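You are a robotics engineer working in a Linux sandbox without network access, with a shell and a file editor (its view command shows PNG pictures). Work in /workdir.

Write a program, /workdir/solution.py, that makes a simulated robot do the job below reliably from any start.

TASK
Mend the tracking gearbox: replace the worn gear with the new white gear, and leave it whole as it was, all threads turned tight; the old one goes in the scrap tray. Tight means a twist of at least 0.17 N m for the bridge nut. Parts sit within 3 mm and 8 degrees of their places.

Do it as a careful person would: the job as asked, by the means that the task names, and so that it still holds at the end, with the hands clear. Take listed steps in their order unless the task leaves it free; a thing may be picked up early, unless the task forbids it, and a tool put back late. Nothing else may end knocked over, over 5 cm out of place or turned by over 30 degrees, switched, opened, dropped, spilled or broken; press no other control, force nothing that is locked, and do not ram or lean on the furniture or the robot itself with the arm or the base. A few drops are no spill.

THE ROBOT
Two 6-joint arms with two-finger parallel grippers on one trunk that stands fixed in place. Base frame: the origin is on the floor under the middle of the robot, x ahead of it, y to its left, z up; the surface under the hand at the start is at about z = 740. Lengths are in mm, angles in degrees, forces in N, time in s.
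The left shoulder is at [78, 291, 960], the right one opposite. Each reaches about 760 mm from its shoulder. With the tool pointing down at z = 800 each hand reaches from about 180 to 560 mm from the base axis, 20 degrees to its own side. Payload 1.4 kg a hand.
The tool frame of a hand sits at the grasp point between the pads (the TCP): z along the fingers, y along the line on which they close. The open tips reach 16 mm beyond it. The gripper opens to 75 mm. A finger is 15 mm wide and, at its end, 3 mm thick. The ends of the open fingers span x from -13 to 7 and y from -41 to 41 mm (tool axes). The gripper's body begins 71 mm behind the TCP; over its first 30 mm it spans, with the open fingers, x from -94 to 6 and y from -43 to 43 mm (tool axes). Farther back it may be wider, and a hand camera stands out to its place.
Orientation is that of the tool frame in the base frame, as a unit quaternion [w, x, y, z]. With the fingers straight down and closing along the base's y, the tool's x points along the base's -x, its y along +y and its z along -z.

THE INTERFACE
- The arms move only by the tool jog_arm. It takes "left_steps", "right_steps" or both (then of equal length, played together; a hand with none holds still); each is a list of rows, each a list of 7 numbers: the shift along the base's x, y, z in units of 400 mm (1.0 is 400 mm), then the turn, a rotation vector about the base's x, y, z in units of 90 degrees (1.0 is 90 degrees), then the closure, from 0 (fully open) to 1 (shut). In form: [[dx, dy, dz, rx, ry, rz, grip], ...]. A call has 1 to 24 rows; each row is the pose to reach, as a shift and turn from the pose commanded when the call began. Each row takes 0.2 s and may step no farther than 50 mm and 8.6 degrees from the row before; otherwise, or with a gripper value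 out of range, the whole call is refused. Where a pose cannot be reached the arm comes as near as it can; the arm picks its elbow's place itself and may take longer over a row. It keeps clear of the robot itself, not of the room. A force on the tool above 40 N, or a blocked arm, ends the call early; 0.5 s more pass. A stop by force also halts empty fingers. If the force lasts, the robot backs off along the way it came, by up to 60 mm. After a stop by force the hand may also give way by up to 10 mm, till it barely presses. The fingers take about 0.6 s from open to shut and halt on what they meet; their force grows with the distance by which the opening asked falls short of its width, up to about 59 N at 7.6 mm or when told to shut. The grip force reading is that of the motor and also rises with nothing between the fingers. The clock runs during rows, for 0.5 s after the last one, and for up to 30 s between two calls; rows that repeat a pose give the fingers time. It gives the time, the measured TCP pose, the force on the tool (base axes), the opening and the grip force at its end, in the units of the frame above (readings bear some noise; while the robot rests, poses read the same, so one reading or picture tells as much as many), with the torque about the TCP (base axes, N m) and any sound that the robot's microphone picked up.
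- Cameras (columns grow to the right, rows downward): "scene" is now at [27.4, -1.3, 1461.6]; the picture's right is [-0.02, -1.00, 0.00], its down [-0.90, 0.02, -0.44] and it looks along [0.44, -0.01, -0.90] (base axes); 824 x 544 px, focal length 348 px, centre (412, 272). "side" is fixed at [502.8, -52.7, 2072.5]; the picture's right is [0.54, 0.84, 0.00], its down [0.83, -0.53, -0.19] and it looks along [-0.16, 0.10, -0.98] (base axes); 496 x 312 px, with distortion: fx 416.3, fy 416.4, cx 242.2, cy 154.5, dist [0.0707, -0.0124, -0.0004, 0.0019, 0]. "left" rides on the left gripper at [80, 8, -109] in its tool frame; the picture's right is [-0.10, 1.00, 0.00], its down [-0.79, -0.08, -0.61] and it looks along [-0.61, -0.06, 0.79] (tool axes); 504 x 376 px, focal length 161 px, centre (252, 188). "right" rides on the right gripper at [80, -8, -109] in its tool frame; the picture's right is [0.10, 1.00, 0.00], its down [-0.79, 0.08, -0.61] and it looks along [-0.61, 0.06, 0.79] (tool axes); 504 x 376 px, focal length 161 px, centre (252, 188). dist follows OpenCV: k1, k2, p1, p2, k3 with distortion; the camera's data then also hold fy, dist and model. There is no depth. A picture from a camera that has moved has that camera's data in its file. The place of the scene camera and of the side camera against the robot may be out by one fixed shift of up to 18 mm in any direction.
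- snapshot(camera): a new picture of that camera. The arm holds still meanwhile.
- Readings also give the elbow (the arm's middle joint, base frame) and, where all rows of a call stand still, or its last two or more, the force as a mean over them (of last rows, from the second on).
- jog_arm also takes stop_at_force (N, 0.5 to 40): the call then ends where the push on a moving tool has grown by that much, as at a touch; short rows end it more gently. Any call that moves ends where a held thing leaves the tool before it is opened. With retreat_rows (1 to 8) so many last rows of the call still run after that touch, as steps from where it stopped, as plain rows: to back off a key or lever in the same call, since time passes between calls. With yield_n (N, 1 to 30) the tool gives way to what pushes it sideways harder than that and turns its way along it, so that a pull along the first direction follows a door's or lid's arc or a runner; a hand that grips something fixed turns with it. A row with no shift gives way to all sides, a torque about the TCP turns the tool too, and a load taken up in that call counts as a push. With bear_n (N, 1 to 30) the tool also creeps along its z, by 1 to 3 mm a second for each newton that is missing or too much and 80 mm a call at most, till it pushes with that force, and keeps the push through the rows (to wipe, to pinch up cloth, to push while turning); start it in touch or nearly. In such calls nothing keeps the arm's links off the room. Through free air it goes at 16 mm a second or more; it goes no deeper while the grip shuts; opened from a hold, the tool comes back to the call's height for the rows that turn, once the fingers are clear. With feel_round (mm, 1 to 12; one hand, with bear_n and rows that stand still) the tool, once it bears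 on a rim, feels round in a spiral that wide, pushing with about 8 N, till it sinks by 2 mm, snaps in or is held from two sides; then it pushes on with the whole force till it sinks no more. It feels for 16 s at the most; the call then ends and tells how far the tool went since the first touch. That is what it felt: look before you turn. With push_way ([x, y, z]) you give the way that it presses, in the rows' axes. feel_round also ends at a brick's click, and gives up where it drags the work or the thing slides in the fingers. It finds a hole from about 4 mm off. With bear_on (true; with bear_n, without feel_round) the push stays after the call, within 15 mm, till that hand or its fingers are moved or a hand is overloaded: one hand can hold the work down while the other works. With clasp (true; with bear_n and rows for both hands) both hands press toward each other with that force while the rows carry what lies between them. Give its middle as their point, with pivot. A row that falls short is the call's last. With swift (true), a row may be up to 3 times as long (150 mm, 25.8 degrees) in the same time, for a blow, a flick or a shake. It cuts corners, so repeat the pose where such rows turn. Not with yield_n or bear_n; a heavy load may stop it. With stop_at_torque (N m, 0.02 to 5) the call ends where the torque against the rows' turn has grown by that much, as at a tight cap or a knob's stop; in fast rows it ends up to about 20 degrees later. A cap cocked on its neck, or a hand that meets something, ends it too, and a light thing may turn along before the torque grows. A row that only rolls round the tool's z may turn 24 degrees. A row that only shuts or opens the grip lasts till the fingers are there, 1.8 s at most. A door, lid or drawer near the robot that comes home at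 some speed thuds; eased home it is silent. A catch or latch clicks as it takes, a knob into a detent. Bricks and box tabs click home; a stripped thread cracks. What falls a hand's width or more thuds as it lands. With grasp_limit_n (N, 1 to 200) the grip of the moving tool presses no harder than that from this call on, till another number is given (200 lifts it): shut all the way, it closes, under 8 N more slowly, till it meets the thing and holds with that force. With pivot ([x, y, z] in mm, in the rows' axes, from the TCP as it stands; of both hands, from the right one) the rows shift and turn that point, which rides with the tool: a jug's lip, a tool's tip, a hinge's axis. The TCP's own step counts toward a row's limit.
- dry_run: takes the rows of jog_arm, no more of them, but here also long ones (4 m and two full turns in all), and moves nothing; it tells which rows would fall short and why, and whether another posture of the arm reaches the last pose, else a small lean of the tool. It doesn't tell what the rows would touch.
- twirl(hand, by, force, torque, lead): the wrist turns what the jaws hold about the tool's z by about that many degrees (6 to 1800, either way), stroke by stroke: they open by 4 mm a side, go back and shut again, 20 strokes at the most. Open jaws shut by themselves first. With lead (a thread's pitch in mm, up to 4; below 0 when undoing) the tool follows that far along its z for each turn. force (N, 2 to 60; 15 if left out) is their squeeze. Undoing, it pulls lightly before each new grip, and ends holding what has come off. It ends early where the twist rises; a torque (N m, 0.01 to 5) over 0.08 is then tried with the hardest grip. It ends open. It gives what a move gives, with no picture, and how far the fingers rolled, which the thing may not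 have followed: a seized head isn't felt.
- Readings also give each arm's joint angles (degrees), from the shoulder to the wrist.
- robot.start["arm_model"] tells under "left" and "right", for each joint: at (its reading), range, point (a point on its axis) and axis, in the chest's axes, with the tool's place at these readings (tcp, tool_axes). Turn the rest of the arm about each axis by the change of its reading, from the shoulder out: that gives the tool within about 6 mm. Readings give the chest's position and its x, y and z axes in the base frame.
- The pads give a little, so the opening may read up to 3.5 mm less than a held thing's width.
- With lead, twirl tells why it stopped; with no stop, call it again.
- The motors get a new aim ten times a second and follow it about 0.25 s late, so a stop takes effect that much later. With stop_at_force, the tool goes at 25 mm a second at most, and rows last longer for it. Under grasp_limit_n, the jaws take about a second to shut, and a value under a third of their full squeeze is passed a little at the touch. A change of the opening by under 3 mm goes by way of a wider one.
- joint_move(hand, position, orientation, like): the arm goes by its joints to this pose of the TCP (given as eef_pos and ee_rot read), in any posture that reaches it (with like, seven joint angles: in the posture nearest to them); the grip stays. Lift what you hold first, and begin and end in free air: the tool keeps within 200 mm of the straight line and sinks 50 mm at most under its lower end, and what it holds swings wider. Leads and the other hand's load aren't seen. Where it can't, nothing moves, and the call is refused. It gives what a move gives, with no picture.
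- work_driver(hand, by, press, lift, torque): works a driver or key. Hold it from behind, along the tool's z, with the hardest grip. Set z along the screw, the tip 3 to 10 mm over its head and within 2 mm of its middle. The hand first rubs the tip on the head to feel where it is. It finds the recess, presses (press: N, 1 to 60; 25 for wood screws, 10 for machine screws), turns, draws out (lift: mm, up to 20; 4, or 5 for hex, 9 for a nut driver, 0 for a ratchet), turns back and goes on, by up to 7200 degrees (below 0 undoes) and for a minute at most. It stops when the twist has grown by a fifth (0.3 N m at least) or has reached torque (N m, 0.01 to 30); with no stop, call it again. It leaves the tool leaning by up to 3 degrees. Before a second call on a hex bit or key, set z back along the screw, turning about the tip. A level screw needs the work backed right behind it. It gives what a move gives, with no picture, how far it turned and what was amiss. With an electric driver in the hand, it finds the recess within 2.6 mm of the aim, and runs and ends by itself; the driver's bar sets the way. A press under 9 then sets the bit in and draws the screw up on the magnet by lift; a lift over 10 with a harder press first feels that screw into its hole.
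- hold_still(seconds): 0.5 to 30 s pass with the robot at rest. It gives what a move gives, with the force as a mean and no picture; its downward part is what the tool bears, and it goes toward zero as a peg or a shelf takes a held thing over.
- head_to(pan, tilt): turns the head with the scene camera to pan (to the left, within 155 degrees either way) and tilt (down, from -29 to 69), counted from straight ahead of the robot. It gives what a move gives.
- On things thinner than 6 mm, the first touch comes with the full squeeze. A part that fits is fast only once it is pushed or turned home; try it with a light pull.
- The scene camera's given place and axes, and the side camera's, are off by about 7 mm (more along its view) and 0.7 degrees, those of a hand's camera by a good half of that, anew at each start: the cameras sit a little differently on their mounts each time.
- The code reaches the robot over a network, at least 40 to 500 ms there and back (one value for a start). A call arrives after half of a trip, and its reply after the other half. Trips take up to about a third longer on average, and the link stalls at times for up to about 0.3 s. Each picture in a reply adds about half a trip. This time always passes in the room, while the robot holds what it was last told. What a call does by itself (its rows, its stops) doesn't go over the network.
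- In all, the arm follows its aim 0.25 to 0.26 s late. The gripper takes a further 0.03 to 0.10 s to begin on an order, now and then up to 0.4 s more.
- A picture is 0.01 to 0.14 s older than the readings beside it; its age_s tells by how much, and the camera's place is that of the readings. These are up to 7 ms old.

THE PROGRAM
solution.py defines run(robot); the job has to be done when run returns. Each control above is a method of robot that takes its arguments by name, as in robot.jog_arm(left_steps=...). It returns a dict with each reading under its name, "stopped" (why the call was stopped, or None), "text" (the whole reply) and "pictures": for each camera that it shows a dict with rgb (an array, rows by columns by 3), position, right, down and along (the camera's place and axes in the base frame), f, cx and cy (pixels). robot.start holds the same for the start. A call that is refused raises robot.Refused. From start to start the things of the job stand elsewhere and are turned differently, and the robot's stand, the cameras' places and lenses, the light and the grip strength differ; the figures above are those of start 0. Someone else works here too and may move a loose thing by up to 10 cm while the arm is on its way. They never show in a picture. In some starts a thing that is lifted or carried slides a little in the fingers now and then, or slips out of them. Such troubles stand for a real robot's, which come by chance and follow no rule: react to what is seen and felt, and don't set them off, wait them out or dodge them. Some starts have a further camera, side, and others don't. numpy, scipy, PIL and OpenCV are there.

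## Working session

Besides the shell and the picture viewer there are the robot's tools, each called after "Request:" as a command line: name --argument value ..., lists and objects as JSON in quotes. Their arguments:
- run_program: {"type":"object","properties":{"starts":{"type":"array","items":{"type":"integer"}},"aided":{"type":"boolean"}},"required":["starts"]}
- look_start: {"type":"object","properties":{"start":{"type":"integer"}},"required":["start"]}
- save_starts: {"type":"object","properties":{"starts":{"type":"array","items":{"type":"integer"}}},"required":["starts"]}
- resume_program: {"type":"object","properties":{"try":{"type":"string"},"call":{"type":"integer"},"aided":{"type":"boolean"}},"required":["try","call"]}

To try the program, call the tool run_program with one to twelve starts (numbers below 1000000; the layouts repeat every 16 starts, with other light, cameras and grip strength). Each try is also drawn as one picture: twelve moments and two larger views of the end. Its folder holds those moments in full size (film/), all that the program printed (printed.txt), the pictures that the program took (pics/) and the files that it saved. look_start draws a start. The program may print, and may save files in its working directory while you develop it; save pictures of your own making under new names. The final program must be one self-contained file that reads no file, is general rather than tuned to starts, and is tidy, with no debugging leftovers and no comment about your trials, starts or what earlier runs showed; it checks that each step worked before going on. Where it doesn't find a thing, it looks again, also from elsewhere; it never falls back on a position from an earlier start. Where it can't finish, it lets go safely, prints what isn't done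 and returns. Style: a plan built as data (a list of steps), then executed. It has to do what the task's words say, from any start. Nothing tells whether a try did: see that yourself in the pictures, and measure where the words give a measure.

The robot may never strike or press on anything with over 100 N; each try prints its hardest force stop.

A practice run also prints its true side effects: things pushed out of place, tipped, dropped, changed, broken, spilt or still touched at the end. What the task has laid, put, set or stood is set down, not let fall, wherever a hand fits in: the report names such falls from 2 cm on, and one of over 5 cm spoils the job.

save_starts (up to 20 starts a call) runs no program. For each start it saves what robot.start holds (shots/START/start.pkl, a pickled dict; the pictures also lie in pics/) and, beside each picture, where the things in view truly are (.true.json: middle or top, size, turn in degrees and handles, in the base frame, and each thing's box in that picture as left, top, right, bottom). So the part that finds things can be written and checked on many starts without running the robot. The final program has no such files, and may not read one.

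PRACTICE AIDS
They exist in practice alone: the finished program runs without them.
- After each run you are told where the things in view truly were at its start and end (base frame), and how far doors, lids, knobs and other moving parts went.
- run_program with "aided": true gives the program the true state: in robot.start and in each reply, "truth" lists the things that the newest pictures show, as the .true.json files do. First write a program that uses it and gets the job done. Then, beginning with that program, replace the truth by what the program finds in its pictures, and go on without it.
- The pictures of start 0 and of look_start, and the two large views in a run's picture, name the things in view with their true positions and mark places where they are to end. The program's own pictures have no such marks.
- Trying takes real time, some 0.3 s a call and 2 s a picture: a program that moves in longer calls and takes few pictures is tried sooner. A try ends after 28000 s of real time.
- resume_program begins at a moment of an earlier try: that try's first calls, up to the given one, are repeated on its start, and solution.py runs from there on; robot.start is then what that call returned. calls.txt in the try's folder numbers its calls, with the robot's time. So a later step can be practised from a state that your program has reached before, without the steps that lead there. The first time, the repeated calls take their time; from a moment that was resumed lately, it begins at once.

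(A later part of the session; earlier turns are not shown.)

```bash
cd /workdir/dev; cat src/g_job.py src/z_dev.py exp/e4.py
```

```text
# ---------------------------------------------------------------- handling the parts

PITCH = 1.0


class Job(Planner):
    """The skills that move the parts."""

    def holding_at(self, place, yaw):
        """The tool's pose that brings the held part to the place; a round part is turned to suit the yaw."""
        target = place @ inverse(self.hold)
        if KINDS[self.held].solids[0].round:
            target = twist(np.r_[0, 0, 0, (np.radians(yaw) - heading(target)) * UP], place[:3, 3]) @ target
        return target

    def height_over(self, place):
        """How high the held part's foot is over a place."""
        return (self.hand.tool @ self.hold)[2, 3] - place[2, 3]

    def reach_for(self, name, grip):
        """Brings the open fingers round a part, looking on the way."""
        hand, kind = grip.hand, KINDS[name]
        self.call_up(hand)
        hand.closure = 1 - (kind.width + SLACK) / hand.OPEN

        def target(height=0):
            return shift(z=height) @ grip_pose(self.places[name], kind, grip.yaws[0], grip.lean)
        hand.travel(target(36), self.safe_height)
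        for stage in range(4):
            view, before = self.look(), self.places[name]
            if name not in self.seated:
                if not self.refind(view, hand.camera, name):
                    raise Trouble(f"the {name} is not where it was")
                if np.linalg.norm(difference(self.places[name], before)[:3]) > (15 if stage == 0 else 5):
                    raise Trouble(f"the {name} has been moved")
            miss = difference(target(), hand.tool)
            self.say("reach", name, miss)
            if stage and np.linalg.norm(miss[:2]) < 2 and abs(miss[2]) < 2:
                return
            hand.glide(target(), 9)

    def take_hold(self, name, place):
        """Notes that the shut fingers hold a part that lay at the place."""
        hand = self.hand
        if abs(hand.gap - KINDS[name].width) > 4:
            raise Trouble(f"the fingers missed the {name}")
        hold = inverse(hand.tool) @ place
        hold[1, 3] = 0
        hold = moved(hold, np.r_[0, 0, 0, np.cross(hold[:3, 2], hold[:3, 2] * (1, 0, 1))])
        if not KINDS[name].solids[0].round:
            hold = moved(hold, np.r_[0, 0, 0, np.cross(hold[:3, 1], hold[:3, 1] * (1, 0, 1))])
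        self.held, self.hold, self.taken = name, hold, hold
        self.seated.discard(name)
        del self.places[name]

    def lift(self):
        """Lifts the held part straight up, clear of everything."""
        hand = self.hand
        hand.glide(shift(z=self.safe_height - hand.tool[2, 3]) @ hand.tool, 6)
        self.look()
        self.say("lifted", self.held)

    def pick(self, name, grip):
        self.reach_for(name, grip)
        self.hand.fingers(0)
        self.take_hold(name, self.places[name])
        self.lift()

    def let_go(self, place):
        """Opens the fingers on a part that rests at the place, and draws them up."""
        hand, name = self.hand, self.held
        hand.follow([hand.joints, KINDS[name].width + SLACK], touching=True)
        self.places[name], self.held = place, None
        hand.glide(shift(z=40) @ hand.tool, 10)

    def put_down(self, spot, yaw):
        hand, name = self.hand, self.held
        hand.travel(self.holding_at(shift(z=30) @ spot, yaw), self.safe_height)
        self.look()
        hand.glide(self.holding_at(shift(z=-2.5) @ spot, yaw), 6, touching=True)
        place = level(hand.tool @ self.hold)
        self.say("down", name, self.height_over(spot))
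        place[2, 3] = spot[2, 3]
        self.let_go(place)
        view = self.look()
        if name != "worn gear":
            self.say("found", name, self.refind(view, hand.camera, name))

    def grope(self, target, radii, height, phase):
        """Circles the held part round the target, pressing it lightly down."""
        hand, path = self.hand, [self.hand.joints]
        centre = (target @ self.hold)[:3, 3]
        swing = 0 if KINDS[self.held].solids[0].round else 1 / POSTS[0] / 3
        for k, radius in enumerate(radii):
            angle = phase + k * 2 * np.pi / 7.3
            step = np.r_[radius * np.cos(angle), radius * np.sin(angle), height, 0, 0, swing * radius * np.sin(1.45 * angle)]
            path.append(hand.joints_for(twist(step, centre) @ target, path[-1]))
        hand.follow(path[1:], touching=True)

    def slide_on(self, yaw, bottom=0.0):
        """Slides the held part down its pin, till it is bottom mm over its seat."""
        hand, name = self.hand, self.held
        seat, pin = self.seat(name), KINDS[name].pin - KINDS[name].seat[2]

        def target(height=0):
            return self.holding_at(shift(z=height) @ seat, yaw)
        hand.travel(target(pin + 16), self.safe_height)
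        self.look()
        hand.glide(target(pin + 4), 3)
        self.look()
        self.say("hover", name, difference(hand.tool, target(pin + 4)))
        hand.glide(target(pin - 7), 3, touching=True)
        for attempt in range(8):
            self.say("pressed", name, self.height_over(seat) - pin, difference(hand.tool, target()))
            if self.height_over(seat) < pin - 3.5:
                break
            self.grope(target(), np.r_[np.linspace(0.5, 2.5 + 0.5 * attempt, 22), 0, 0], pin - 7, 2.4 * attempt)
        else:
            raise Trouble(f"the {name} did not find its pin")
        hand.glide(target(bottom - 3), 4, touching=True)
        for attempt in range(4):
            self.say("slid", name, self.height_over(seat) - bottom, difference(hand.tool, target()))
            if self.height_over(seat) < bottom + 2:
                return
            self.grope(target(), np.r_[np.linspace(0.5, 2.5 + 0.5 * attempt, 15), 0, 0], bottom - 5, 2.4 * attempt)
        raise Trouble(f"the {name} sticks on its way down")

    # ---- the steps of the plan

    def reserved(self):
        """The spot that is kept for the plate while it is still on the gearbox."""
        if "plate" not in self.seated:
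            return []
        return [(self.choose_spot("plate", self.seat("plate"))[0], PLATE)]

    def look_round(self, name, swing):
        """Trues the arm over a nut's post at both ends of the stroke."""
        self.call_up(swing.hand)
        for yaw in (swing.yaws[1], np.mean(swing.yaws)):
            target = grip_pose(shift(z=36) @ self.seat(name), KINDS[name], yaw, swing.lean)
            self.hand.travel(target, self.safe_height)
            self.look()

    def unscrew(self, name):
        swing, seat, kind = self.choose_swing(name), self.seat(name), KINDS[name]
        hand, centre, span = swing.hand, seat[:3, 3], swing.yaws[1] - swing.yaws[0]
        spot, grip = self.choose_spot(name, seat, [hand], [swing.lean], self.reserved())
        self.look_round(name, swing)
        self.reach_for(name, swing)
        start = grip_pose(seat, kind, swing.yaws[0], swing.lean)
        angles, risen = np.linspace(0, span, int(span / 24) + 2), 0.0
        while risen < 14:
            level_before = hand.tool[2, 3]
            held = inverse(hand.tool) @ shift(z=risen) @ seat
            rises = risen + PITCH * angles / 360
            hand.follow([0.0] + hand.orbit(start, centre, np.r_[angles[1:], span, span], np.r_[rises[1:], rises[-1] + 6, rises[-1] + 12]),
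                        touching=True, swift=True, grasp_limit_n=200)
            risen = rises[-1]
            self.say("stroke", name, risen, hand.tool[2, 3] - level_before)
            if hand.tool[2, 3] - level_before > 5.5:
                break
            hand.follow([hand.joints, kind.width + SLACK] + hand.orbit(start, centre, np.r_[angles[::-1], 0], risen), swift=True)
        else:
            raise Trouble(f"the {name} does not come off")
        self.take_hold(name, hand.tool @ held)
        self.lift()
        self.put_down(spot, grip.yaws[1])

    def take_off(self, name):
        spot, grip = self.choose_spot(name, self.seat(name))
        self.pick(name, grip)
        self.put_down(spot, grip.yaws[1])

    def scrap(self, name):
        floor = self.places["tray"] @ shift(z=TRAY[0].high)
        grip = self.choose_grip(name, [self.seat(name), floor])
        self.pick(name, grip)
        self.hand.travel(self.holding_at(shift(z=60) @ floor, grip.yaws[1]), self.safe_height)
        view = self.look()
        self.say("tray", "tray", self.refind(view, self.hand.camera, "tray"))
        self.put_down(self.places["tray"] @ shift(z=TRAY[0].high), grip.yaws[1])

    def fit_on(self, name):
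        grip = self.choose_grip(name, [self.places[name], self.seat(name)])
        self.pick(name, grip)
        self.slide_on(grip.yaws[1])
        self.seated.add(name)
        self.let_go(self.seat(name))
        self.look()

    def screw_on(self, name, force=12):
        swing, seat, kind = self.choose_swing(name), self.seat(name), KINDS[name]
        hand, centre, span = swing.hand, seat[:3, 3], swing.yaws[1] - swing.yaws[0]
        self.pick(name, self.choose_grip(name, [self.places[name]], [hand], [swing.lean]))
        self.slide_on(swing.yaws[1], 6.0)
        start = self.holding_at(seat, swing.yaws[1])
        angles, height = -np.linspace(0, span, int(span / 24) + 2), 6.0
        for stroke in range(int(8 * 360 / span) + 1):
            heights = np.maximum(height + PITCH * angles / 360, 0)
            press = 4 if stroke < 2 else 0
            hand.follow([0.0] + hand.orbit(start, centre, angles[1:], heights[1:] - press), touching=True, swift=True, grasp_limit_n=force)
            height = heights[-1]
            self.say("stroke", name, height, self.height_over(seat))
            if hand.reply[hand.side + "_moment"][2] > 0.2:
                break
            start = grip_pose(seat, kind, swing.yaws[1], swing.lean)
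            hand.follow([hand.joints, kind.width + SLACK] + hand.orbit(start, centre, np.r_[angles[::-1], 0], height), swift=True)
        self.seated.add(name)
        self.let_go(seat)
        self.look()

    def clear(self):
        self.rest(self.hand)

    def say(self, *words):
        pass


PLAN = [
    (Job.survey,),
    (Job.unscrew, "right nut"),
    (Job.unscrew, "left nut"),
    (Job.take_off, "plate"),
    (Job.take_off, "orange gear"),
    (Job.take_off, "blue gear"),
    (Job.scrap, "worn gear"),
    (Job.fit_on, "white gear"),
    (Job.fit_on, "blue gear"),
    (Job.fit_on, "orange gear"),
    (Job.fit_on, "plate"),
    (Job.screw_on, "left nut"),
    (Job.screw_on, "right nut"),
    (Job.clear,),
]
# ---------------------------------------------------------------- dev harness
import pickle, time, os
np.set_printoptions(precision=1, suppress=True, linewidth=170)
DEV = {"calls": 0, "log": [], "fits": [], "t0": time.time()}
class Spy:
    def __init__(s, robot): s._r = robot; s.start = robot.start; s.Refused = robot.Refused
    def __getattr__(s, name):
        f = getattr(s._r, name)
        def call(**kw):
            r = f(**kw); DEV["calls"] += 1; DEV["log"].append((DEV["calls"], name, kw, r))
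            if "time" in r: DEV["time"] = r["time"]
            if r.get("stopped"): print("   STOPPED", r["stopped"])
            for line in r["text"].split("\n"):
                if not line.startswith(("time:", "left_", "right_", "chest", "head pan", "taken", "left joints", "right joints")): print("   NOTE", DEV["calls"], line[:300])
            if name == "snapshot": DEV["pic"] = DEV["calls"]
            DEV["truth"] = r.get("truth")
            return r
        return call
_fit = View.fit
def _spy_fit(s, guess, solids, others, centre, doubt, *a, **k):
    f = _fit(s, guess, solids, others, centre, doubt, *a, **k)
    DEV["fits"].append(dict(pic=DEV.get("pic"), guess=guess, solids=[tuple(x) for x in solids], others=[(T, [tuple(x) for x in S]) for T, S in others], frame=f.frame, centre=centre, doubt=doubt, matched=f.matched, share=f.share, free=np.packbits(s.free > .5)))
    return f
View.fit = _spy_fit
def mark(job, label):
    st = {k: v for k, v in job.__dict__.items() if k not in ("robot", "hands", "hand")}
    st["hand"] = job.hand.side if job.hand else None
    hs = [dict({k: v for k, v in h.__dict__.items() if k not in ("robot", "chain", "truing")}, _chain=h.chain.__dict__, _truing={k: v for k, v in h.truing.__dict__.items() if k != "chain"}) for h in job.hands]
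    pickle.dump((st, hs, DEV["calls"], DEV.get("chassis")), open("state_%d.pkl" % DEV["calls"], "wb"))
    print("MARK %s: call %d, sim %.0f s, real %.0f s" % (label, DEV["calls"], DEV.get("time", 0), time.time() - DEV["t0"]))
def restore(robot, path):
    st, hs, DEV["calls"], DEV["chassis"] = pickle.load(open(path, "rb"))
    job = Job.__new__(Job); job.__dict__.update(st); job.robot = robot; job.hands = []
    for d in hs:
        h = Hand.__new__(Hand); h.chain = Chain.__new__(Chain); h.chain.__dict__.update(d.pop("_chain")); h.truing = Truing.__new__(Truing); h.truing.__dict__.update(d.pop("_truing")); h.truing.chain = h.chain
        h.__dict__.update(d); h.robot = robot; job.hands.append(h)
    job.hand = {h.side: h for h in job.hands}.get(st["hand"])
    return job
def tell(*names):
    for t in DEV.get("truth") or []:
        if t["name"] in names and "centre" in t: print("   truth", t["name"], t["centre"], t.get("yaw"), t.get("tilt"))
def state(h, label=""):
    r = h.reply; s = h.side
    print("  %-12s t=%.0f tool %s F %s M %s gap %.1f grip %.1f lag %s" % (label, r["time"], h.tool[:3,3], r[s+"_force"], r[s+"_moment"], h.gap, r[s+"_gripper_force"], deg(difference(h.chain.forward(h.joints)[0], h.command))))
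TRUE_NAMES = {"left nut": "bridge nut", "right nut": "bridge nut", "plate": "bridge plate", "tray": "scrap tray"}
HALF = {"left nut": 7.4, "right nut": 7.4, "plate": 3, "tray": 12.3}
def truth_of(job, name):
    T = [t for t in DEV.get("truth") or [] if "centre" in t]
    for t in T:
        if t["name"] == "gearbox chassis" and DEV.get("chassis") is None: DEV["chassis"] = np.array(t["centre"]) - (0, 0, 45)
    place = job.hand.tool @ job.hold if job.held == name else job.places.get(name)
    if place is None or DEV.get("chassis") is None: return ""
    mine = apply(inverse(job.gearbox) @ place, (0, 0, HALF.get(name, 9)))
    T = [t for t in T if t["name"] == TRUE_NAMES.get(name, name)]
    if not T: return "| mine %s" % np.round(mine, 1)
    t = min(T, key=lambda t: np.linalg.norm(np.array(t["centre"]) - DEV["chassis"] - mine))
    c = np.array(t["centre"]) - DEV["chassis"]
    return "| true %s yaw %d tilt %d err %s mytilt %.1f" % (c.astype(int), t["yaw"], t["tilt"], np.round(mine - c, 1), np.degrees(tilt(place)))
def _say(job, label, name, *words):
    h = job.hand; r = h.reply
    words = [deg(w) if isinstance(w, np.ndarray) and w.shape == (6,) else round(w, 1) if isinstance(w, float) else w for w in words]
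    print("  %d %s %s" % (DEV["calls"], label, name), *words, "gap %.1f Fz %.0f Mz %.2f" % (h.gap, r[h.side + "_force"][2], r[h.side + "_moment"][2]), truth_of(job, name))
Job.say = _say
def dump():
    for n, name, kw, r in DEV["log"]:
        r.pop("text", None) if not r.get("stopped") else None
    pickle.dump(dict(log=DEV["log"], fits=DEV["fits"]), open("log.pkl", "wb"))
def deg(v): return np.r_[v[:3], np.degrees(v[3:])]
def start_number(): return int(os.getcwd().split("start")[-1])
import traceback, sys
def run(robot):
    robot = Spy(robot)
    job = Job(robot); S = start_number()
    out = sys.stdout; sys.stdout = open("trace.txt", "w", buffering=1)
    try:
        for step, *what in PLAN:
            if step is Job.screw_on: what.append({0: 8, 1: 12, 5: 16, 7: 20}.get(S, 12))
            step(job, *what)
            mark(job, "%s %s" % (step.__name__, what))
        print("DONE", file=out)
    except Exception:
        traceback.print_exc(file=sys.stdout); print("FAILED", step.__name__, what, sys.exc_info()[1], file=out)
    finally:
        dump(); sys.stdout = out
```

```bash
cd /workdir; cat runs/010_start7/trace.txt | cut -c1-220; ls runs/010_start7 runs/010_start7/film; cat dev/show.py dev/lib.py
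```

```text
MARK survey []: call 3, sim 4 s, real 9 s
  15 reach right nut [ -1.5   0.8 -37.2   0.   -0.3   0.3] gap 38.0 Fz 2 Mz 0.04 | true [   0 -105   84] yaw -90 tilt 0 err [ 0.  -0.   0.4] mytilt 0.0
  17 reach right nut [-0.  -0.6  0.9  0.3 -0.1  0.2] gap 38.0 Fz 1 Mz 0.02 | true [   0 -105   84] yaw -90 tilt 0 err [ 0.  -0.   0.4] mytilt 0.0
  18 stroke right nut 0.6 0.9 gap 23.5 Fz -9 Mz -0.05 | true [   0 -105   85] yaw 111 tilt 0 err [ 0.  -0.  -0.6] mytilt 0.0
  20 stroke right nut 1.1 1.2 gap 23.8 Fz -8 Mz 0.01 | true [   1 -105   86] yaw -48 tilt 0 err [-1.  -0.  -1.6] mytilt 0.0
  22 stroke right nut 1.7 1.6 gap 23.8 Fz -8 Mz -0.04 | true [   1 -105   86] yaw 152 tilt 0 err [-1.  -0.  -1.6] mytilt 0.0
  24 stroke right nut 2.2 1.5 gap 23.2 Fz -6 Mz -0.02 | true [   2 -105   87] yaw -8 tilt 0 err [-2.  -0.  -2.6] mytilt 0.0
  26 stroke right nut 2.8 0.6 gap 23.8 Fz -8 Mz -0.03 | true [   2 -105   87] yaw -167 tilt 0 err [-2.  -0.  -2.6] mytilt 0.0
  28 stroke right nut 3.3 1.3 gap 23.8 Fz -6 Mz -0.10 | true [   3 -106   88] yaw 33 tilt 0 err [-3.   1.  -3.6] mytilt 0.0
  30 stroke right nut 3.9 2.2 gap 23.2 Fz -8 Mz 0.00 | true [   2 -106   88] yaw -127 tilt 0 err [-2.   1.  -3.6] mytilt 0.0
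  32 stroke right nut 4.4 2.2 gap 23.8 Fz -8 Mz -0.03 | true [   4 -106   90] yaw 74 tilt 0 err [-4.   1.  -5.6] mytilt 0.0
  34 stroke right nut 5.0 1.3 gap 23.8 Fz -9 Mz -0.04 | true [   4 -106   90] yaw -86 tilt 0 err [-4.   1.  -5.6] mytilt 0.0
  36 stroke right nut 5.6 1.6 gap 23.2 Fz -7 Mz -0.04 | true [   4 -106   90] yaw 114 tilt 0 err [-4.   1.  -5.6] mytilt 0.0
  38 stroke right nut 6.1 12.2 gap 23.5 Fz -2 Mz -0.02 | true [   3 -106  102] yaw -45 tilt 1 err [ -3.    1.  -17.6] mytilt 0.0
  40 lifted right nut gap 23.5 Fz -2 Mz -0.04 | true [   3 -106  130] yaw -45 tilt 1 err [-3.   1.4 -1.4] mytilt 2.4
  43 down right nut 0.2 gap 23.5 Fz 1 Mz 0.01 | true [-103 -161    9] yaw -160 tilt 1 err [-2.5  0.5 -1.4] mytilt 0.5
  46 found right nut True gap 37.7 Fz -2 Mz 0.03 | true [-103 -161    7] yaw -160 tilt 0 err [-2.7  2.5  0.3] mytilt 0.0
MARK unscrew ['right nut']: call 46, sim 116 s, real 213 s
  52 reach left nut [ -2.5   0.  -36.7   0.2   0.3  -0.1] gap 37.7 Fz 0 Mz -0.03 | true [  0 104  84] yaw -89 tilt 0 err [0.  1.  0.4] mytilt 0.0
  54 reach left nut [ 0.1 -0.3 -1.8  0.1 -0.2 -0.2] gap 37.7 Fz 1 Mz -0.05 | true [  0 104  84] yaw -89 tilt 0 err [0.  1.  0.4] mytilt 0.0
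  55 stroke left nut 0.6 0.6 gap 23.2 Fz -9 Mz -0.04 | true [  0 104  85] yaw 111 tilt 0 err [ 0.   1.  -0.6] mytilt 0.0
  57 stroke left nut 1.1 0.9 gap 23.8 Fz -9 Mz -0.06 | true [  1 104  86] yaw -49 tilt 0 err [-1.   1.  -1.6] mytilt 0.0
  59 stroke left nut 1.7 1.0 gap 23.8 Fz -9 Mz -0.02 | true [  1 104  86] yaw 151 tilt 0 err [-1.   1.  -1.6] mytilt 0.0
  61 stroke left nut 2.2 1.1 gap 23.2 Fz -10 Mz -0.04 | true [  1 104  87] yaw -9 tilt 0 err [-1.   1.  -2.6] mytilt 0.0
  63 stroke left nut 2.8 0.7 gap 23.5 Fz -8 Mz -0.09 | true [  1 104  87] yaw -167 tilt 0 err [-1.   1.  -2.6] mytilt 0.0
  65 stroke left nut 3.3 1.0 gap 23.8 Fz -10 Mz -0.06 | true [  1 104  88] yaw 33 tilt 0 err [-1.   1.  -3.6] mytilt 0.0
  67 stroke left nut 3.9 1.0 gap 23.2 Fz -8 Mz -0.08 | true [  2 104  88] yaw -127 tilt 0 err [-2.   1.  -3.6] mytilt 0.0
  69 stroke left nut 4.4 1.1 gap 23.5 Fz -9 Mz -0.07 | true [  2 104  89] yaw 74 tilt 0 err [-2.   1.  -4.6] mytilt 0.0
  71 stroke left nut 5.0 1.2 gap 23.8 Fz -7 Mz -0.02 | true [  2 104  90] yaw -86 tilt 0 err [-2.   1.  -5.6] mytilt 0.0
  73 stroke left nut 5.6 0.9 gap 23.2 Fz -8 Mz -0.06 | true [  2 104  90] yaw 114 tilt 0 err [-2.   1.  -5.6] mytilt 0.0
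  75 stroke left nut 6.1 12.0 gap 23.5 Fz -2 Mz 0.02 | true [  2 105 102] yaw -45 tilt 0 err [ -2.    0.  -17.6] mytilt 0.0
  77 lifted left nut gap 23.5 Fz -2 Mz 0.01 | true [  3 105 128] yaw -45 tilt 1 err [-2.5  0.1  0.2] mytilt 1.3
  80 down left nut -0.2 gap 23.5 Fz 4 Mz 0.06 | true [-44 178   8] yaw -133 tilt 1 err [-1.8  1.6 -0.8] mytilt 0.5
  83 found left nut True gap 37.4 Fz -3 Mz -0.02 | true [-44 178   7] yaw -133 tilt 0 err [-1.3  1.   0.5] mytilt 0.0
MARK unscrew ['left nut']: call 83, sim 221 s, real 409 s
  85 reach plate [  1.9  -0.6 -39.4   0.5   0.8   0.1] gap 37.4 Fz 1 Mz -0.01 | true [ 3 -1 74] yaw -90 tilt 0 err [-3.  1.  0.] mytilt 0.0
  87 reach plate [ 0.7  0.1 -0.4  0.   0.3 -0. ] gap 37.4 Fz 2 Mz -0.04 | true [ 3 -1 74] yaw -90 tilt 0 err [-3.  1.  0.] mytilt 0.0
  90 lifted plate gap 22.9 Fz -3 Mz -0.02 | true [  2  -1 124] yaw -90 tilt 0 err [-2.4  1.   0.7] mytilt 0.6
  93 down plate 0.6 gap 22.9 Fz 4 Mz 0.01 | true [-80  -1   4] yaw -90 tilt 0 err [-2.8  2.  -0.4] mytilt 0.5
  96 found plate True gap 37.1 Fz -2 Mz 0.01 | true [-80  -1   3] yaw -90 tilt 0 err [-3.3  1.   0.2] mytilt 0.1
MARK take_off ['plate']: call 96, sim 241 s, real 443 s
  98 reach orange gear [  0.1  -0.1 -39.5  -0.1   0.3   0.1] gap 28.1 Fz 2 Mz -0.03 | true [  4 -52  60] yaw -86 tilt 0 err [-4.  1. -0.] mytilt 0.0
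  100 reach orange gear [ 0.2  0.4 -1.2 -0.1  0.2  0.1] gap 28.1 Fz 1 Mz -0.05 | true [  4 -52  60] yaw -86 tilt 0 err [-4.  1. -0.] mytilt 0.0
  103 lifted orange gear gap 17.7 Fz -2 Mz 0.00 | true [  2 -51 119] yaw -87 tilt 1 err [-2.1  0.1  0.1] mytilt 3.8
  106 down orange gear 1.0 gap 17.7 Fz 5 Mz 0.03 | true [ 15 180  10] yaw -53 tilt 3 err [-0.8  1.1  0. ] mytilt 0.2
  109 found orange gear True gap 27.8 Fz -2 Mz 0.01 | true [ 15 180   9] yaw -53 tilt 0 err [-1.5  1.2 -0.1] mytilt 0.2
MARK take_off ['orange gear']: call 109, sim 261 s, real 478 s
  111 reach blue gear [  0.8   3.3 -37.    0.1   0.1   0.5] gap 31.6 Fz 2 Mz 0.00 | true [  3 -14  51] yaw -86 tilt 0 err [-3.   0.5  0. ] mytilt 0.0
  113 reach blue gear [ 0.1  1.6 -1.7  0.1  0.1 -0.1] gap 31.6 Fz 2 Mz 0.02 | true [  3 -14  51] yaw -86 tilt 0 err [-3.   0.5  0. ] mytilt 0.0
  116 lifted blue gear gap 17.4 Fz -0 Mz 0.02 | true [  6 -14 124] yaw -89 tilt 1 err [-2.8  0.3 -1. ] mytilt 2.6
  119 down blue gear 1.0 gap 17.4 Fz 7 Mz 0.05 | true [-94 220  10] yaw -50 tilt 3 err [-0.2  1.  -0. ] mytilt 0.3
  122 found blue gear True gap 32.2 Fz -2 Mz 0.04 | true [-94 220   9] yaw -50 tilt 0 err [-0.4  1.  -0. ] mytilt 0.3
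MARK take_off ['blue gear']: call 122, sim 280 s, real 514 s
  124 reach worn gear [  2.6   1.8 -35.3   0.3  -0.3   0.5] gap 32.2 Fz 2 Mz -0.03 | true [ 3 23 42] yaw -86 tilt 0 err [-3.  1.  0.] mytilt 0.0
  126 reach worn gear [-0.6 -1.  -0.5 -0.   0.2 -0.1] gap 32.2 Fz 0 Mz -0.06 | true [ 3 23 42] yaw -86 tilt 0 err [-3.  1.  0.] mytilt 0.0
  129 lifted worn gear gap 17.4 Fz -2 Mz -0.03 | true [  3  25 123] yaw -84 tilt 0 err [-2.5  0.2  0.2] mytilt 0.5
  131 tray tray True gap 17.4 Fz 1 Mz 0.01 | true [  55 -230   12] yaw -90 tilt 0 err [ 1.  -2.  -2.8] mytilt 0.1
  134 down worn gear 3.5 gap 17.4 Fz 4 Mz 0.00 | true [  62 -235   13] yaw -108 tilt 1 err [-4.   0.4  0.4] mytilt 0.6
MARK scrap ['worn gear']: call 137, sim 302 s, real 557 s
  139 reach white gear [ -2.6   2.  -40.1   0.8   0.5   0.2] gap 32.2 Fz 2 Mz 0.02 | true [-125 -219    9] yaw 24 tilt 0 err [-2.5 -0.2 -2.8] mytilt 1.4
  141 reach white gear [ 0.2 -0.1  0.1  1.   0.7  0.3] gap 32.2 Fz 2 Mz -0.04 | true [-125 -219    9] yaw 24 tilt 0 err [-3.3  0.5 -1.6] mytilt 2.1
  144 lifted white gear gap 17.4 Fz -2 Mz 0.05 | true [-124 -220  124] yaw 24 tilt 0 err [-1.9 -0.1 -1.6] mytilt 3.5
  148 hover white gear [ 1.2 -0.5  0.7 -0.3 -0.4  0.1] gap 17.4 Fz 1 Mz 0.07 | true [ 3 23 91] yaw 63 tilt 2 err [-1.7  0.4 -1.3] mytilt 0.5
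  149 pressed white gear -6.5 [ 0.1  0.  36.5 -0.  -0.  -0.1] gap 17.4 Fz 2 Mz 0.03 | true [ 2 23 80] yaw 63 tilt 2 err [-1.9  1.  -1.5] mytilt 0.0
  150 slid white gear -0.9 [ 0.6 -0.6 -0.9  0.1  0.  -0.1] gap 17.4 Fz 3 Mz 0.01 | true [ 3 23 42] yaw 63 tilt 2 err [-2.4  0.5 -0.9] mytilt 0.1
MARK fit_on ['white gear']: call 153, sim 327 s, real 610 s
  155 reach blue gear [  1.2   0.9 -37.1  -0.3  -0.4  -0.2] gap 32.2 Fz 2 Mz -0.04 | true [-94 220   9] yaw -50 tilt 0 err [-0.7  0.9 -0.1] mytilt 0.2
  157 reach blue gear [0.5 1.7 0.4 0.2 0.1 0.3] gap 32.2 Fz 2 Mz -0.02 | true [-94 220   9] yaw -50 tilt 0 err [-0.8  1.1 -0.1] mytilt 0.3
  160 lifted blue gear gap 17.4 Fz -1 Mz 0.01 | true [-93 218 124] yaw -50 tilt 0 err [-0.7  2.1  0. ] mytilt 3.2
  164 hover blue gear [ 2.   0.7  1.8 -0.1 -0.1  0.2] gap 17.4 Fz 1 Mz 0.05 | true [  4 -13  91] yaw -89 tilt 2 err [-1.9  0.2 -0.2] mytilt 0.2
  165 pressed blue gear -7.3 [ 0.2  0.4 26.7 -0.1  0.2  0.2] gap 17.4 Fz 2 Mz 0.01 | true [  2 -14  79] yaw -89 tilt 2 err [-1.8  0.8 -1.3] mytilt 0.2
  166 slid blue gear -0.8 [ 0.1 -0.3 -0.8 -0.   0.1  0.1] gap 17.4 Fz 4 Mz -0.03 | true [  3 -14  51] yaw -89 tilt 2 err [-2.9  0.2 -0.8] mytilt 0.1
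MARK fit_on ['blue gear']: call 169, sim 351 s, real 655 s
  171 reach orange gear [  0.2  -2.7 -38.4  -0.5  -0.1  -0. ] gap 28.4 Fz 1 Mz -0.02 | true [ 15 180   9] yaw -53 tilt 0 err [-1.5  0.8 -0. ] mytilt 0.2
  173 reach orange gear [-0.1 -0.8 -1.3  0.2 -0.2 -0.1] gap 28.4 Fz 0 Mz -0.01 | true [ 15 180   9] yaw -53 tilt 0 err [-1.2  0.9 -0.2] mytilt 0.2
  176 lifted orange gear gap 17.7 Fz -2 Mz 0.01 | true [ 14 180 121] yaw -53 tilt 0 err [-1.2  1.5 -0.2] mytilt 3.2
  180 hover orange gear [-2.7  2.5 -1.3  0.2  0.1  0.2] gap 17.7 Fz -0 Mz -0.06 | true [  0 -49  88] yaw -86 tilt 2 err [-2.7  0.5 -0.3] mytilt 0.2
  181 pressed orange gear -1.0 [-1.3  1.9 24.  -0.   0.1 -0.2] gap 17.7 Fz 3 Mz 0.02 | true [  1 -50  85] yaw -87 tilt 2 err [-2.3  0.9 -1. ] mytilt 0.1
  182 pressed orange gear -8.2 [ 0.2 -0.5 16.8  0.2  0.1 -0.1] gap 17.7 Fz -0 Mz -0.02 | true [  3 -51  77] yaw -87 tilt 2 err [-2.8 -0.4 -0.2] mytilt 0.2
  183 slid orange gear -0.6 [ 0.5 -0.3 -0.6 -0.1 -0.2  0.1] gap 17.7 Fz 3 Mz -0.03 | true [  3 -52  60] yaw -87 tilt 2 err [-2.4  0.7 -0.6] mytilt 0.3
MARK fit_on ['orange gear']: call 186, sim 380 s, real 700 s
  188 reach plate [  1.6   0.6 -38.    0.1  -0.2  -0.4] gap 36.8 Fz 2 Mz -0.01 | true [-80  -1   3] yaw -90 tilt 0 err [-3.   1.4  0.2] mytilt 0.0
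  190 reach plate [ 0.   0.9 -1.3 -0.  -0.  -0.2] gap 36.8 Fz 2 Mz 0.03 | true [-80  -1   3] yaw -90 tilt 0 err [-3.1  1.3  0.2] mytilt 0.2
  193 lifted plate gap 22.9 Fz -3 Mz 0.02 | true [-80   1 124] yaw -90 tilt 0 err [-3.   0.4  0.3] mytilt 0.5
  197 hover plate [ 0.4  0.6  0.1 -0.   0.4  0.2] gap 22.9 Fz 0 Mz -0.02 | true [ 3  0 97] yaw -89 tilt 0 err [-2.7  0.6  0.1] mytilt 0.4
  198 pressed plate -8.5 [-0.2  0.3 10.5  0.   0.2 -0. ] gap 22.9 Fz -0 Mz 0.00 | true [ 2  0 85] yaw -89 tilt 0 err [-2.2  0.3 -0.5] mytilt 0.2
  199 slid plate -0.5 [-0.2  0.4 -0.5 -0.1 -0.1 -0. ] gap 22.9 Fz 4 Mz -0.04 | true [ 2  0 74] yaw -89 tilt 0 err [-2.2  0.4 -0.5] mytilt 0.1
MARK fit_on ['plate']: call 202, sim 402 s, real 731 s
  204 reach left nut [  0.5   0.5 -37.1  -0.5   0.4   0.3] gap 37.1 Fz 1 Mz -0.05 | true [-44 178   7] yaw -133 tilt 0 err [-1.1  0.9  0.4] mytilt 0.0
  206 reach left nut [-0.7  0.3 -1.1 -0.4  0.2 -0. ] gap 37.1 Fz 3 Mz -0.02 | true [-44 178   7] yaw -133 tilt 0 err [-1.3  0.8  0.5] mytilt 0.0
  209 lifted left nut gap 23.5 Fz -2 Mz -0.05 | true [-44 177 127] yaw -133 tilt 0 err [-0.8  0.9  0.1] mytilt 0.5
  213 hover left nut [-0.  -0.5 -1.1 -0.1  0.4  0. ] gap 23.5 Fz 1 Mz -0.01 | true [  2 104 101] yaw -45 tilt 0 err [-2.1  0.5 -0.7] mytilt 0.4
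  214 pressed left nut -7.5 [ 0.4 -0.1  5.5  0.2  0.3 -0.1] gap 23.5 Fz 2 Mz 0.00 | true [  2 104  91] yaw -45 tilt 0 err [-1.7  1.  -1.1] mytilt 0.4
  215 slid left nut -0.3 [ 0.5  0.4  5.7  0.2  0.1 -0. ] gap 23.5 Fz 0 Mz -0.04 | true [  2 104  90] yaw -45 tilt 0 err [-1.5  1.4  0.1] mytilt 0.2
  216 stroke left nut 5.4 5.0 gap 23.5 Fz 2 Mz 0.03 | true [  2 104  90] yaw 117 tilt 0 err [-2.2  1.  -0.6] mytilt 0.3
  218 stroke left nut 4.9 2.6 gap 23.8 Fz 0 Mz 0.09 | true [  2 104  89] yaw -84 tilt 0 err [-2.2  1.9 -2. ] mytilt 0.5
  220 stroke left nut 4.3 3.3 gap 24.1 Fz 0 Mz 0.07 | true [  2 104  89] yaw 76 tilt 0 err [-2.8  0.2 -1.3] mytilt 0.8
  222 stroke left nut 3.8 3.3 gap 23.8 Fz -0 Mz 0.04 | true [  2 104  88] yaw -122 tilt 0 err [-2.5  0.8 -0.3] mytilt 0.9
  224 stroke left nut 3.2 2.2 gap 23.8 Fz -1 Mz 0.03 | true [  2 104  88] yaw 38 tilt 0 err [-2.9 -0.3 -1.4] mytilt 0.9
  226 stroke left nut 2.7 1.8 gap 24.1 Fz -0 Mz 0.04 | true [  2 104  87] yaw -162 tilt 0 err [-2.8  1.2 -0.8] mytilt 1.1
  228 stroke left nut 2.1 1.9 gap 23.8 Fz 0 Mz 0.07 | true [  2 104  87] yaw -1 tilt 0 err [-2.5  0.6 -0.7] mytilt 0.7
  230 stroke left nut 1.6 1.6 gap 24.1 Fz -0 Mz 0.05 | true [  2 104  86] yaw 158 tilt 0 err [-2.7  0.1 -0. ] mytilt 1.1
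  232 stroke left nut 1.0 0.4 gap 24.1 Fz -0 Mz 0.08 | true [  2 104  85] yaw -41 tilt 0 err [-2.8  0.3 -0.2] mytilt 0.9
  234 stroke left nut 0.4 -0.3 gap 23.8 Fz -0 Mz 0.07 | true [  2 104  85] yaw 120 tilt 0 err [-2.4  1.1 -0.9] mytilt 1.0
  236 stroke left nut 0.0 0.3 gap 23.8 Fz 0 Mz 0.09 | true [  1 104  84] yaw -57 tilt 0 err [-1.6  0.1  0.7] mytilt 1.0
  238 stroke left nut 0.0 0.2 gap 24.1 Fz 0 Mz 0.10 | true [  1 104  84] yaw -65 tilt 0 err [-1.4  1.4  0.6] mytilt 1.2
  240 stroke left nut 0.0 0.4 gap 24.1 Fz -0 Mz 0.12 | true [  1 105  84] yaw -68 tilt 0 err [-1.4 -0.3  0.8] mytilt 1.0
  242 stroke left nut 0.0 0.3 gap 24.1 Fz -0 Mz 0.14 | true [  1 105  84] yaw -68 tilt 0 err [-1.6  0.5  0.7] mytilt 0.9
  244 stroke left nut 0.0 -0.0 gap 24.1 Fz -1 Mz 0.16 | true [  1 105  84] yaw -68 tilt 0 err [-2.1 -1.1  0.4] mytilt 0.7
MARK screw_on ['left nut', 20]: call 248, sim 536 s, real 946 s
  251 reach right nut [  0.9  -0.6 -37.6   0.1  -0.4   0.3] gap 37.1 Fz 2 Mz 0.04 | true [-103 -161    7] yaw -160 tilt 0 err [-2.5  1.6  0.5] mytilt 0.0
  253 reach right nut [-0.3  0.1 -1.8 -0.1 -0.2  0. ] gap 37.1 Fz 2 Mz -0.03 | true [-103 -161    7] yaw -160 tilt 0 err [-2.9  1.6  0.6] mytilt 0.0
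  256 lifted right nut gap 23.5 Fz -2 Mz 0.01 | true [-102 -159  124] yaw -160 tilt 1 err [-3.2  0.8 -0. ] mytilt 0.9
  260 hover right nut [ 0.7 -0.1  0.6 -0.1 -0.3 -0.4] gap 23.5 Fz 1 Mz 0.03 | true [   4 -106  103] yaw -45 tilt 0 err [-3.3  0.9 -1. ] mytilt 0.3
  261 pressed right nut -7.1 [0.5 0.4 5.9 0.2 0.  0.1] gap 23.5 Fz 1 Mz 0.02 | true [   4 -105   91] yaw -45 tilt 0 err [-3.5  0.4 -0.7] mytilt 0.2
  262 slid right nut -0.2 [ 0.1 -0.1  5.8  0.2  0.1 -0. ] gap 23.5 Fz 0 Mz 0.02 | true [   4 -105   90] yaw -45 tilt 0 err [-4.  -0.   0.2] mytilt 0.2
  263 stroke right nut 5.4 5.0 gap 23.8 Fz 2 Mz 0.09 | true [   4 -105   90] yaw 117 tilt 0 err [-3.7  0.1 -0.6] mytilt 0.2
  265 stroke right nut 4.9 1.7 gap 23.8 Fz 1 Mz 0.07 | true [   3 -105   89] yaw -84 tilt 0 err [-3.6 -0.2 -2.9] mytilt 0.7
  267 stroke right nut 4.3 3.2 gap 24.1 Fz -0 Mz 0.07 | true [   3 -105   89] yaw 76 tilt 0 err [-2.9  0.2 -1.4] mytilt 1.1
  269 stroke right nut 3.8 2.0 gap 23.8 Fz -1 Mz 0.05 | true [   3 -105   88] yaw -123 tilt 0 err [-3.4  0.4 -1.6] mytilt 0.9
  271 stroke right nut 3.2 1.2 gap 23.8 Fz 0 Mz 0.08 | true [   3 -105   88] yaw 36 tilt 0 err [-3.8 -0.1 -2.4] mytilt 1.1
  273 stroke right nut 2.7 1.9 gap 24.1 Fz 0 Mz 0.10 | true [   3 -105   87] yaw -164 tilt 0 err [-3.1  0.6 -0.7] mytilt 1.1
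  275 stroke right nut 2.1 1.6 gap 23.8 Fz -0 Mz 0.12 | true [   3 -106   87] yaw -1 tilt 0 err [-3.3  0.6 -1. ] mytilt 0.9
  277 stroke right nut 1.6 0.6 gap 23.8 Fz 0 Mz 0.09 | true [   3 -106   86] yaw 159 tilt 0 err [-3.5  1.3 -1. ] mytilt 1.0
  279 stroke right nut 1.0 0.4 gap 24.1 Fz -0 Mz 0.06 | true [   3 -106   85] yaw -40 tilt 0 err [-3.   1.8 -0.2] mytilt 1.1
  281 stroke right nut 0.4 1.1 gap 23.8 Fz 0 Mz 0.05 | true [   3 -106   85] yaw 121 tilt 0 err [-2.4  1.9  0.5] mytilt 0.9
  283 stroke right nut 0.0 -0.6 gap 23.8 Fz 0 Mz 0.11 | true [   3 -106   84] yaw -58 tilt 0 err [-3.6  1.2 -0.2] mytilt 1.2
  285 stroke right nut 0.0 0.1 gap 24.1 Fz 1 Mz 0.14 | true [   3 -106   84] yaw -66 tilt 0 err [-2.9  2.8  0.5] mytilt 1.1
  287 stroke right nut 0.0 0.6 gap 24.1 Fz 0 Mz 0.13 | true [   2 -106   84] yaw -67 tilt 0 err [-3.3  0.4  1. ] mytilt 1.0
  289 stroke right nut 0.0 0.2 gap 24.1 Fz 0 Mz 0.15 | true [   2 -106   84] yaw -68 tilt 0 err [-2.   2.5  0.6] mytilt 1.1
  291 stroke right nut 0.0 0.6 gap 24.1 Fz 0 Mz 0.16 | true [   2 -106   84] yaw -69 tilt 0 err [-3.2  0.5  1. ] mytilt 1.1
MARK screw_on ['right nut', 20]: call 295, sim 671 s, real 1144 s
MARK clear []: call 296, sim 674 s, real 1147 s
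runs/010_start7:
calls.txt
film
film.png
log.pkl
pics
printed.txt
solution.py
state_109.pkl
state_122.pkl
state_137.pkl
state_153.pkl
state_169.pkl
state_186.pkl
state_202.pkl
state_248.pkl
state_295.pkl
state_296.pkl
state_3.pkl
state_46.pkl
state_83.pkl
state_96.pkl
trace.txt

runs/010_start7/film:
00_0s.png
01_25s.png
02_59s.png
03_87s.png
04_127s.png
05_165s.png
06_218s.png
07_275s.png
08_344s.png
09_431s.png
10_567s.png
11_675s.png
from lib import *
from PIL import Image,ImageDraw
def load(run): return pickle.load(open(f'/workdir/runs/{run}/log.pkl','rb'))
def pictures(L): return {n:list(r['pictures'].values())[0] for n,name,kw,r in L['log'] if name=='snapshot'}
def overlay(pic,fits,scale=2,guess=False,crop=None):
    v=View(pic); im=Image.fromarray(np.asarray(pic['rgb'],np.uint8)); im=im.resize((im.width*scale,im.height*scale),Image.BICUBIC); d=ImageDraw.Draw(im)
    for f in fits:
        v.free=np.unpackbits(f['free'])[:v.free.size].reshape(v.free.shape).astype(np.float32)
        S=[Solid(*x) for x in f['solids']]; O=[(T,[Solid(*x) for x in SS]) for T,SS in f['others']]
        for fr,col in ([(f['guess'],(255,0,255))] if guess else [])+[(f['frame'],(0,255,0))]:
            p,px,n,c=v.visible_edges(fr,S,O)
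            for a,b in (px+.5)*scale-.5: d.point((round(a),round(b)),fill=col)
    if crop: im=im.crop([c*scale for c in crop])
    return im
if __name__=='__main__':
    import argparse
    ap=argparse.ArgumentParser(); ap.add_argument('run'); ap.add_argument('pics',nargs='*',type=int); ap.add_argument('-s',type=int,default=1); ap.add_argument('-c',type=int,default=3); ap.add_argument('-g',action='store_true'); ap.add_argument('-n',action='store_true'); ap.add_argument('--crop',type=int,nargs=4)
    a=ap.parse_args(); L=load(a.run); P=pictures(L)
    ns=a.pics or list(P)
    print(list(P))
    ims=[overlay(P[n],[] if a.n else [f for f in L['fits'] if f['pic']==n],a.s,a.g,a.crop) for n in ns]
    for f in L['fits']:
        if f['pic'] in ns: print(f['pic'],f['solids'][0][1],f['matched'],round(f['share'],2))
    mont(ims,a.c,labels=ns)
import glob,os,pickle,json,sys,time
_d=os.path.dirname(os.path.abspath(__file__))
exec(compile(''.join(open(f).read() for f in sorted(glob.glob(_d+'/src/[a-y]_*.py'))),'src','exec'))
from mont import mont,scat
np.set_printoptions(precision=2,suppress=True,linewidth=180)
def start(s): return pickle.load(open(f'/workdir/shots/{s}/start.pkl','rb'))
def truth(s):
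    T={}
    for f in glob.glob(f'/workdir/shots/{s}/pics/*.true.json'):
        for t in json.load(open(f))['things']:
            if 'centre' in t: T[t['name']]=t
    return T
```

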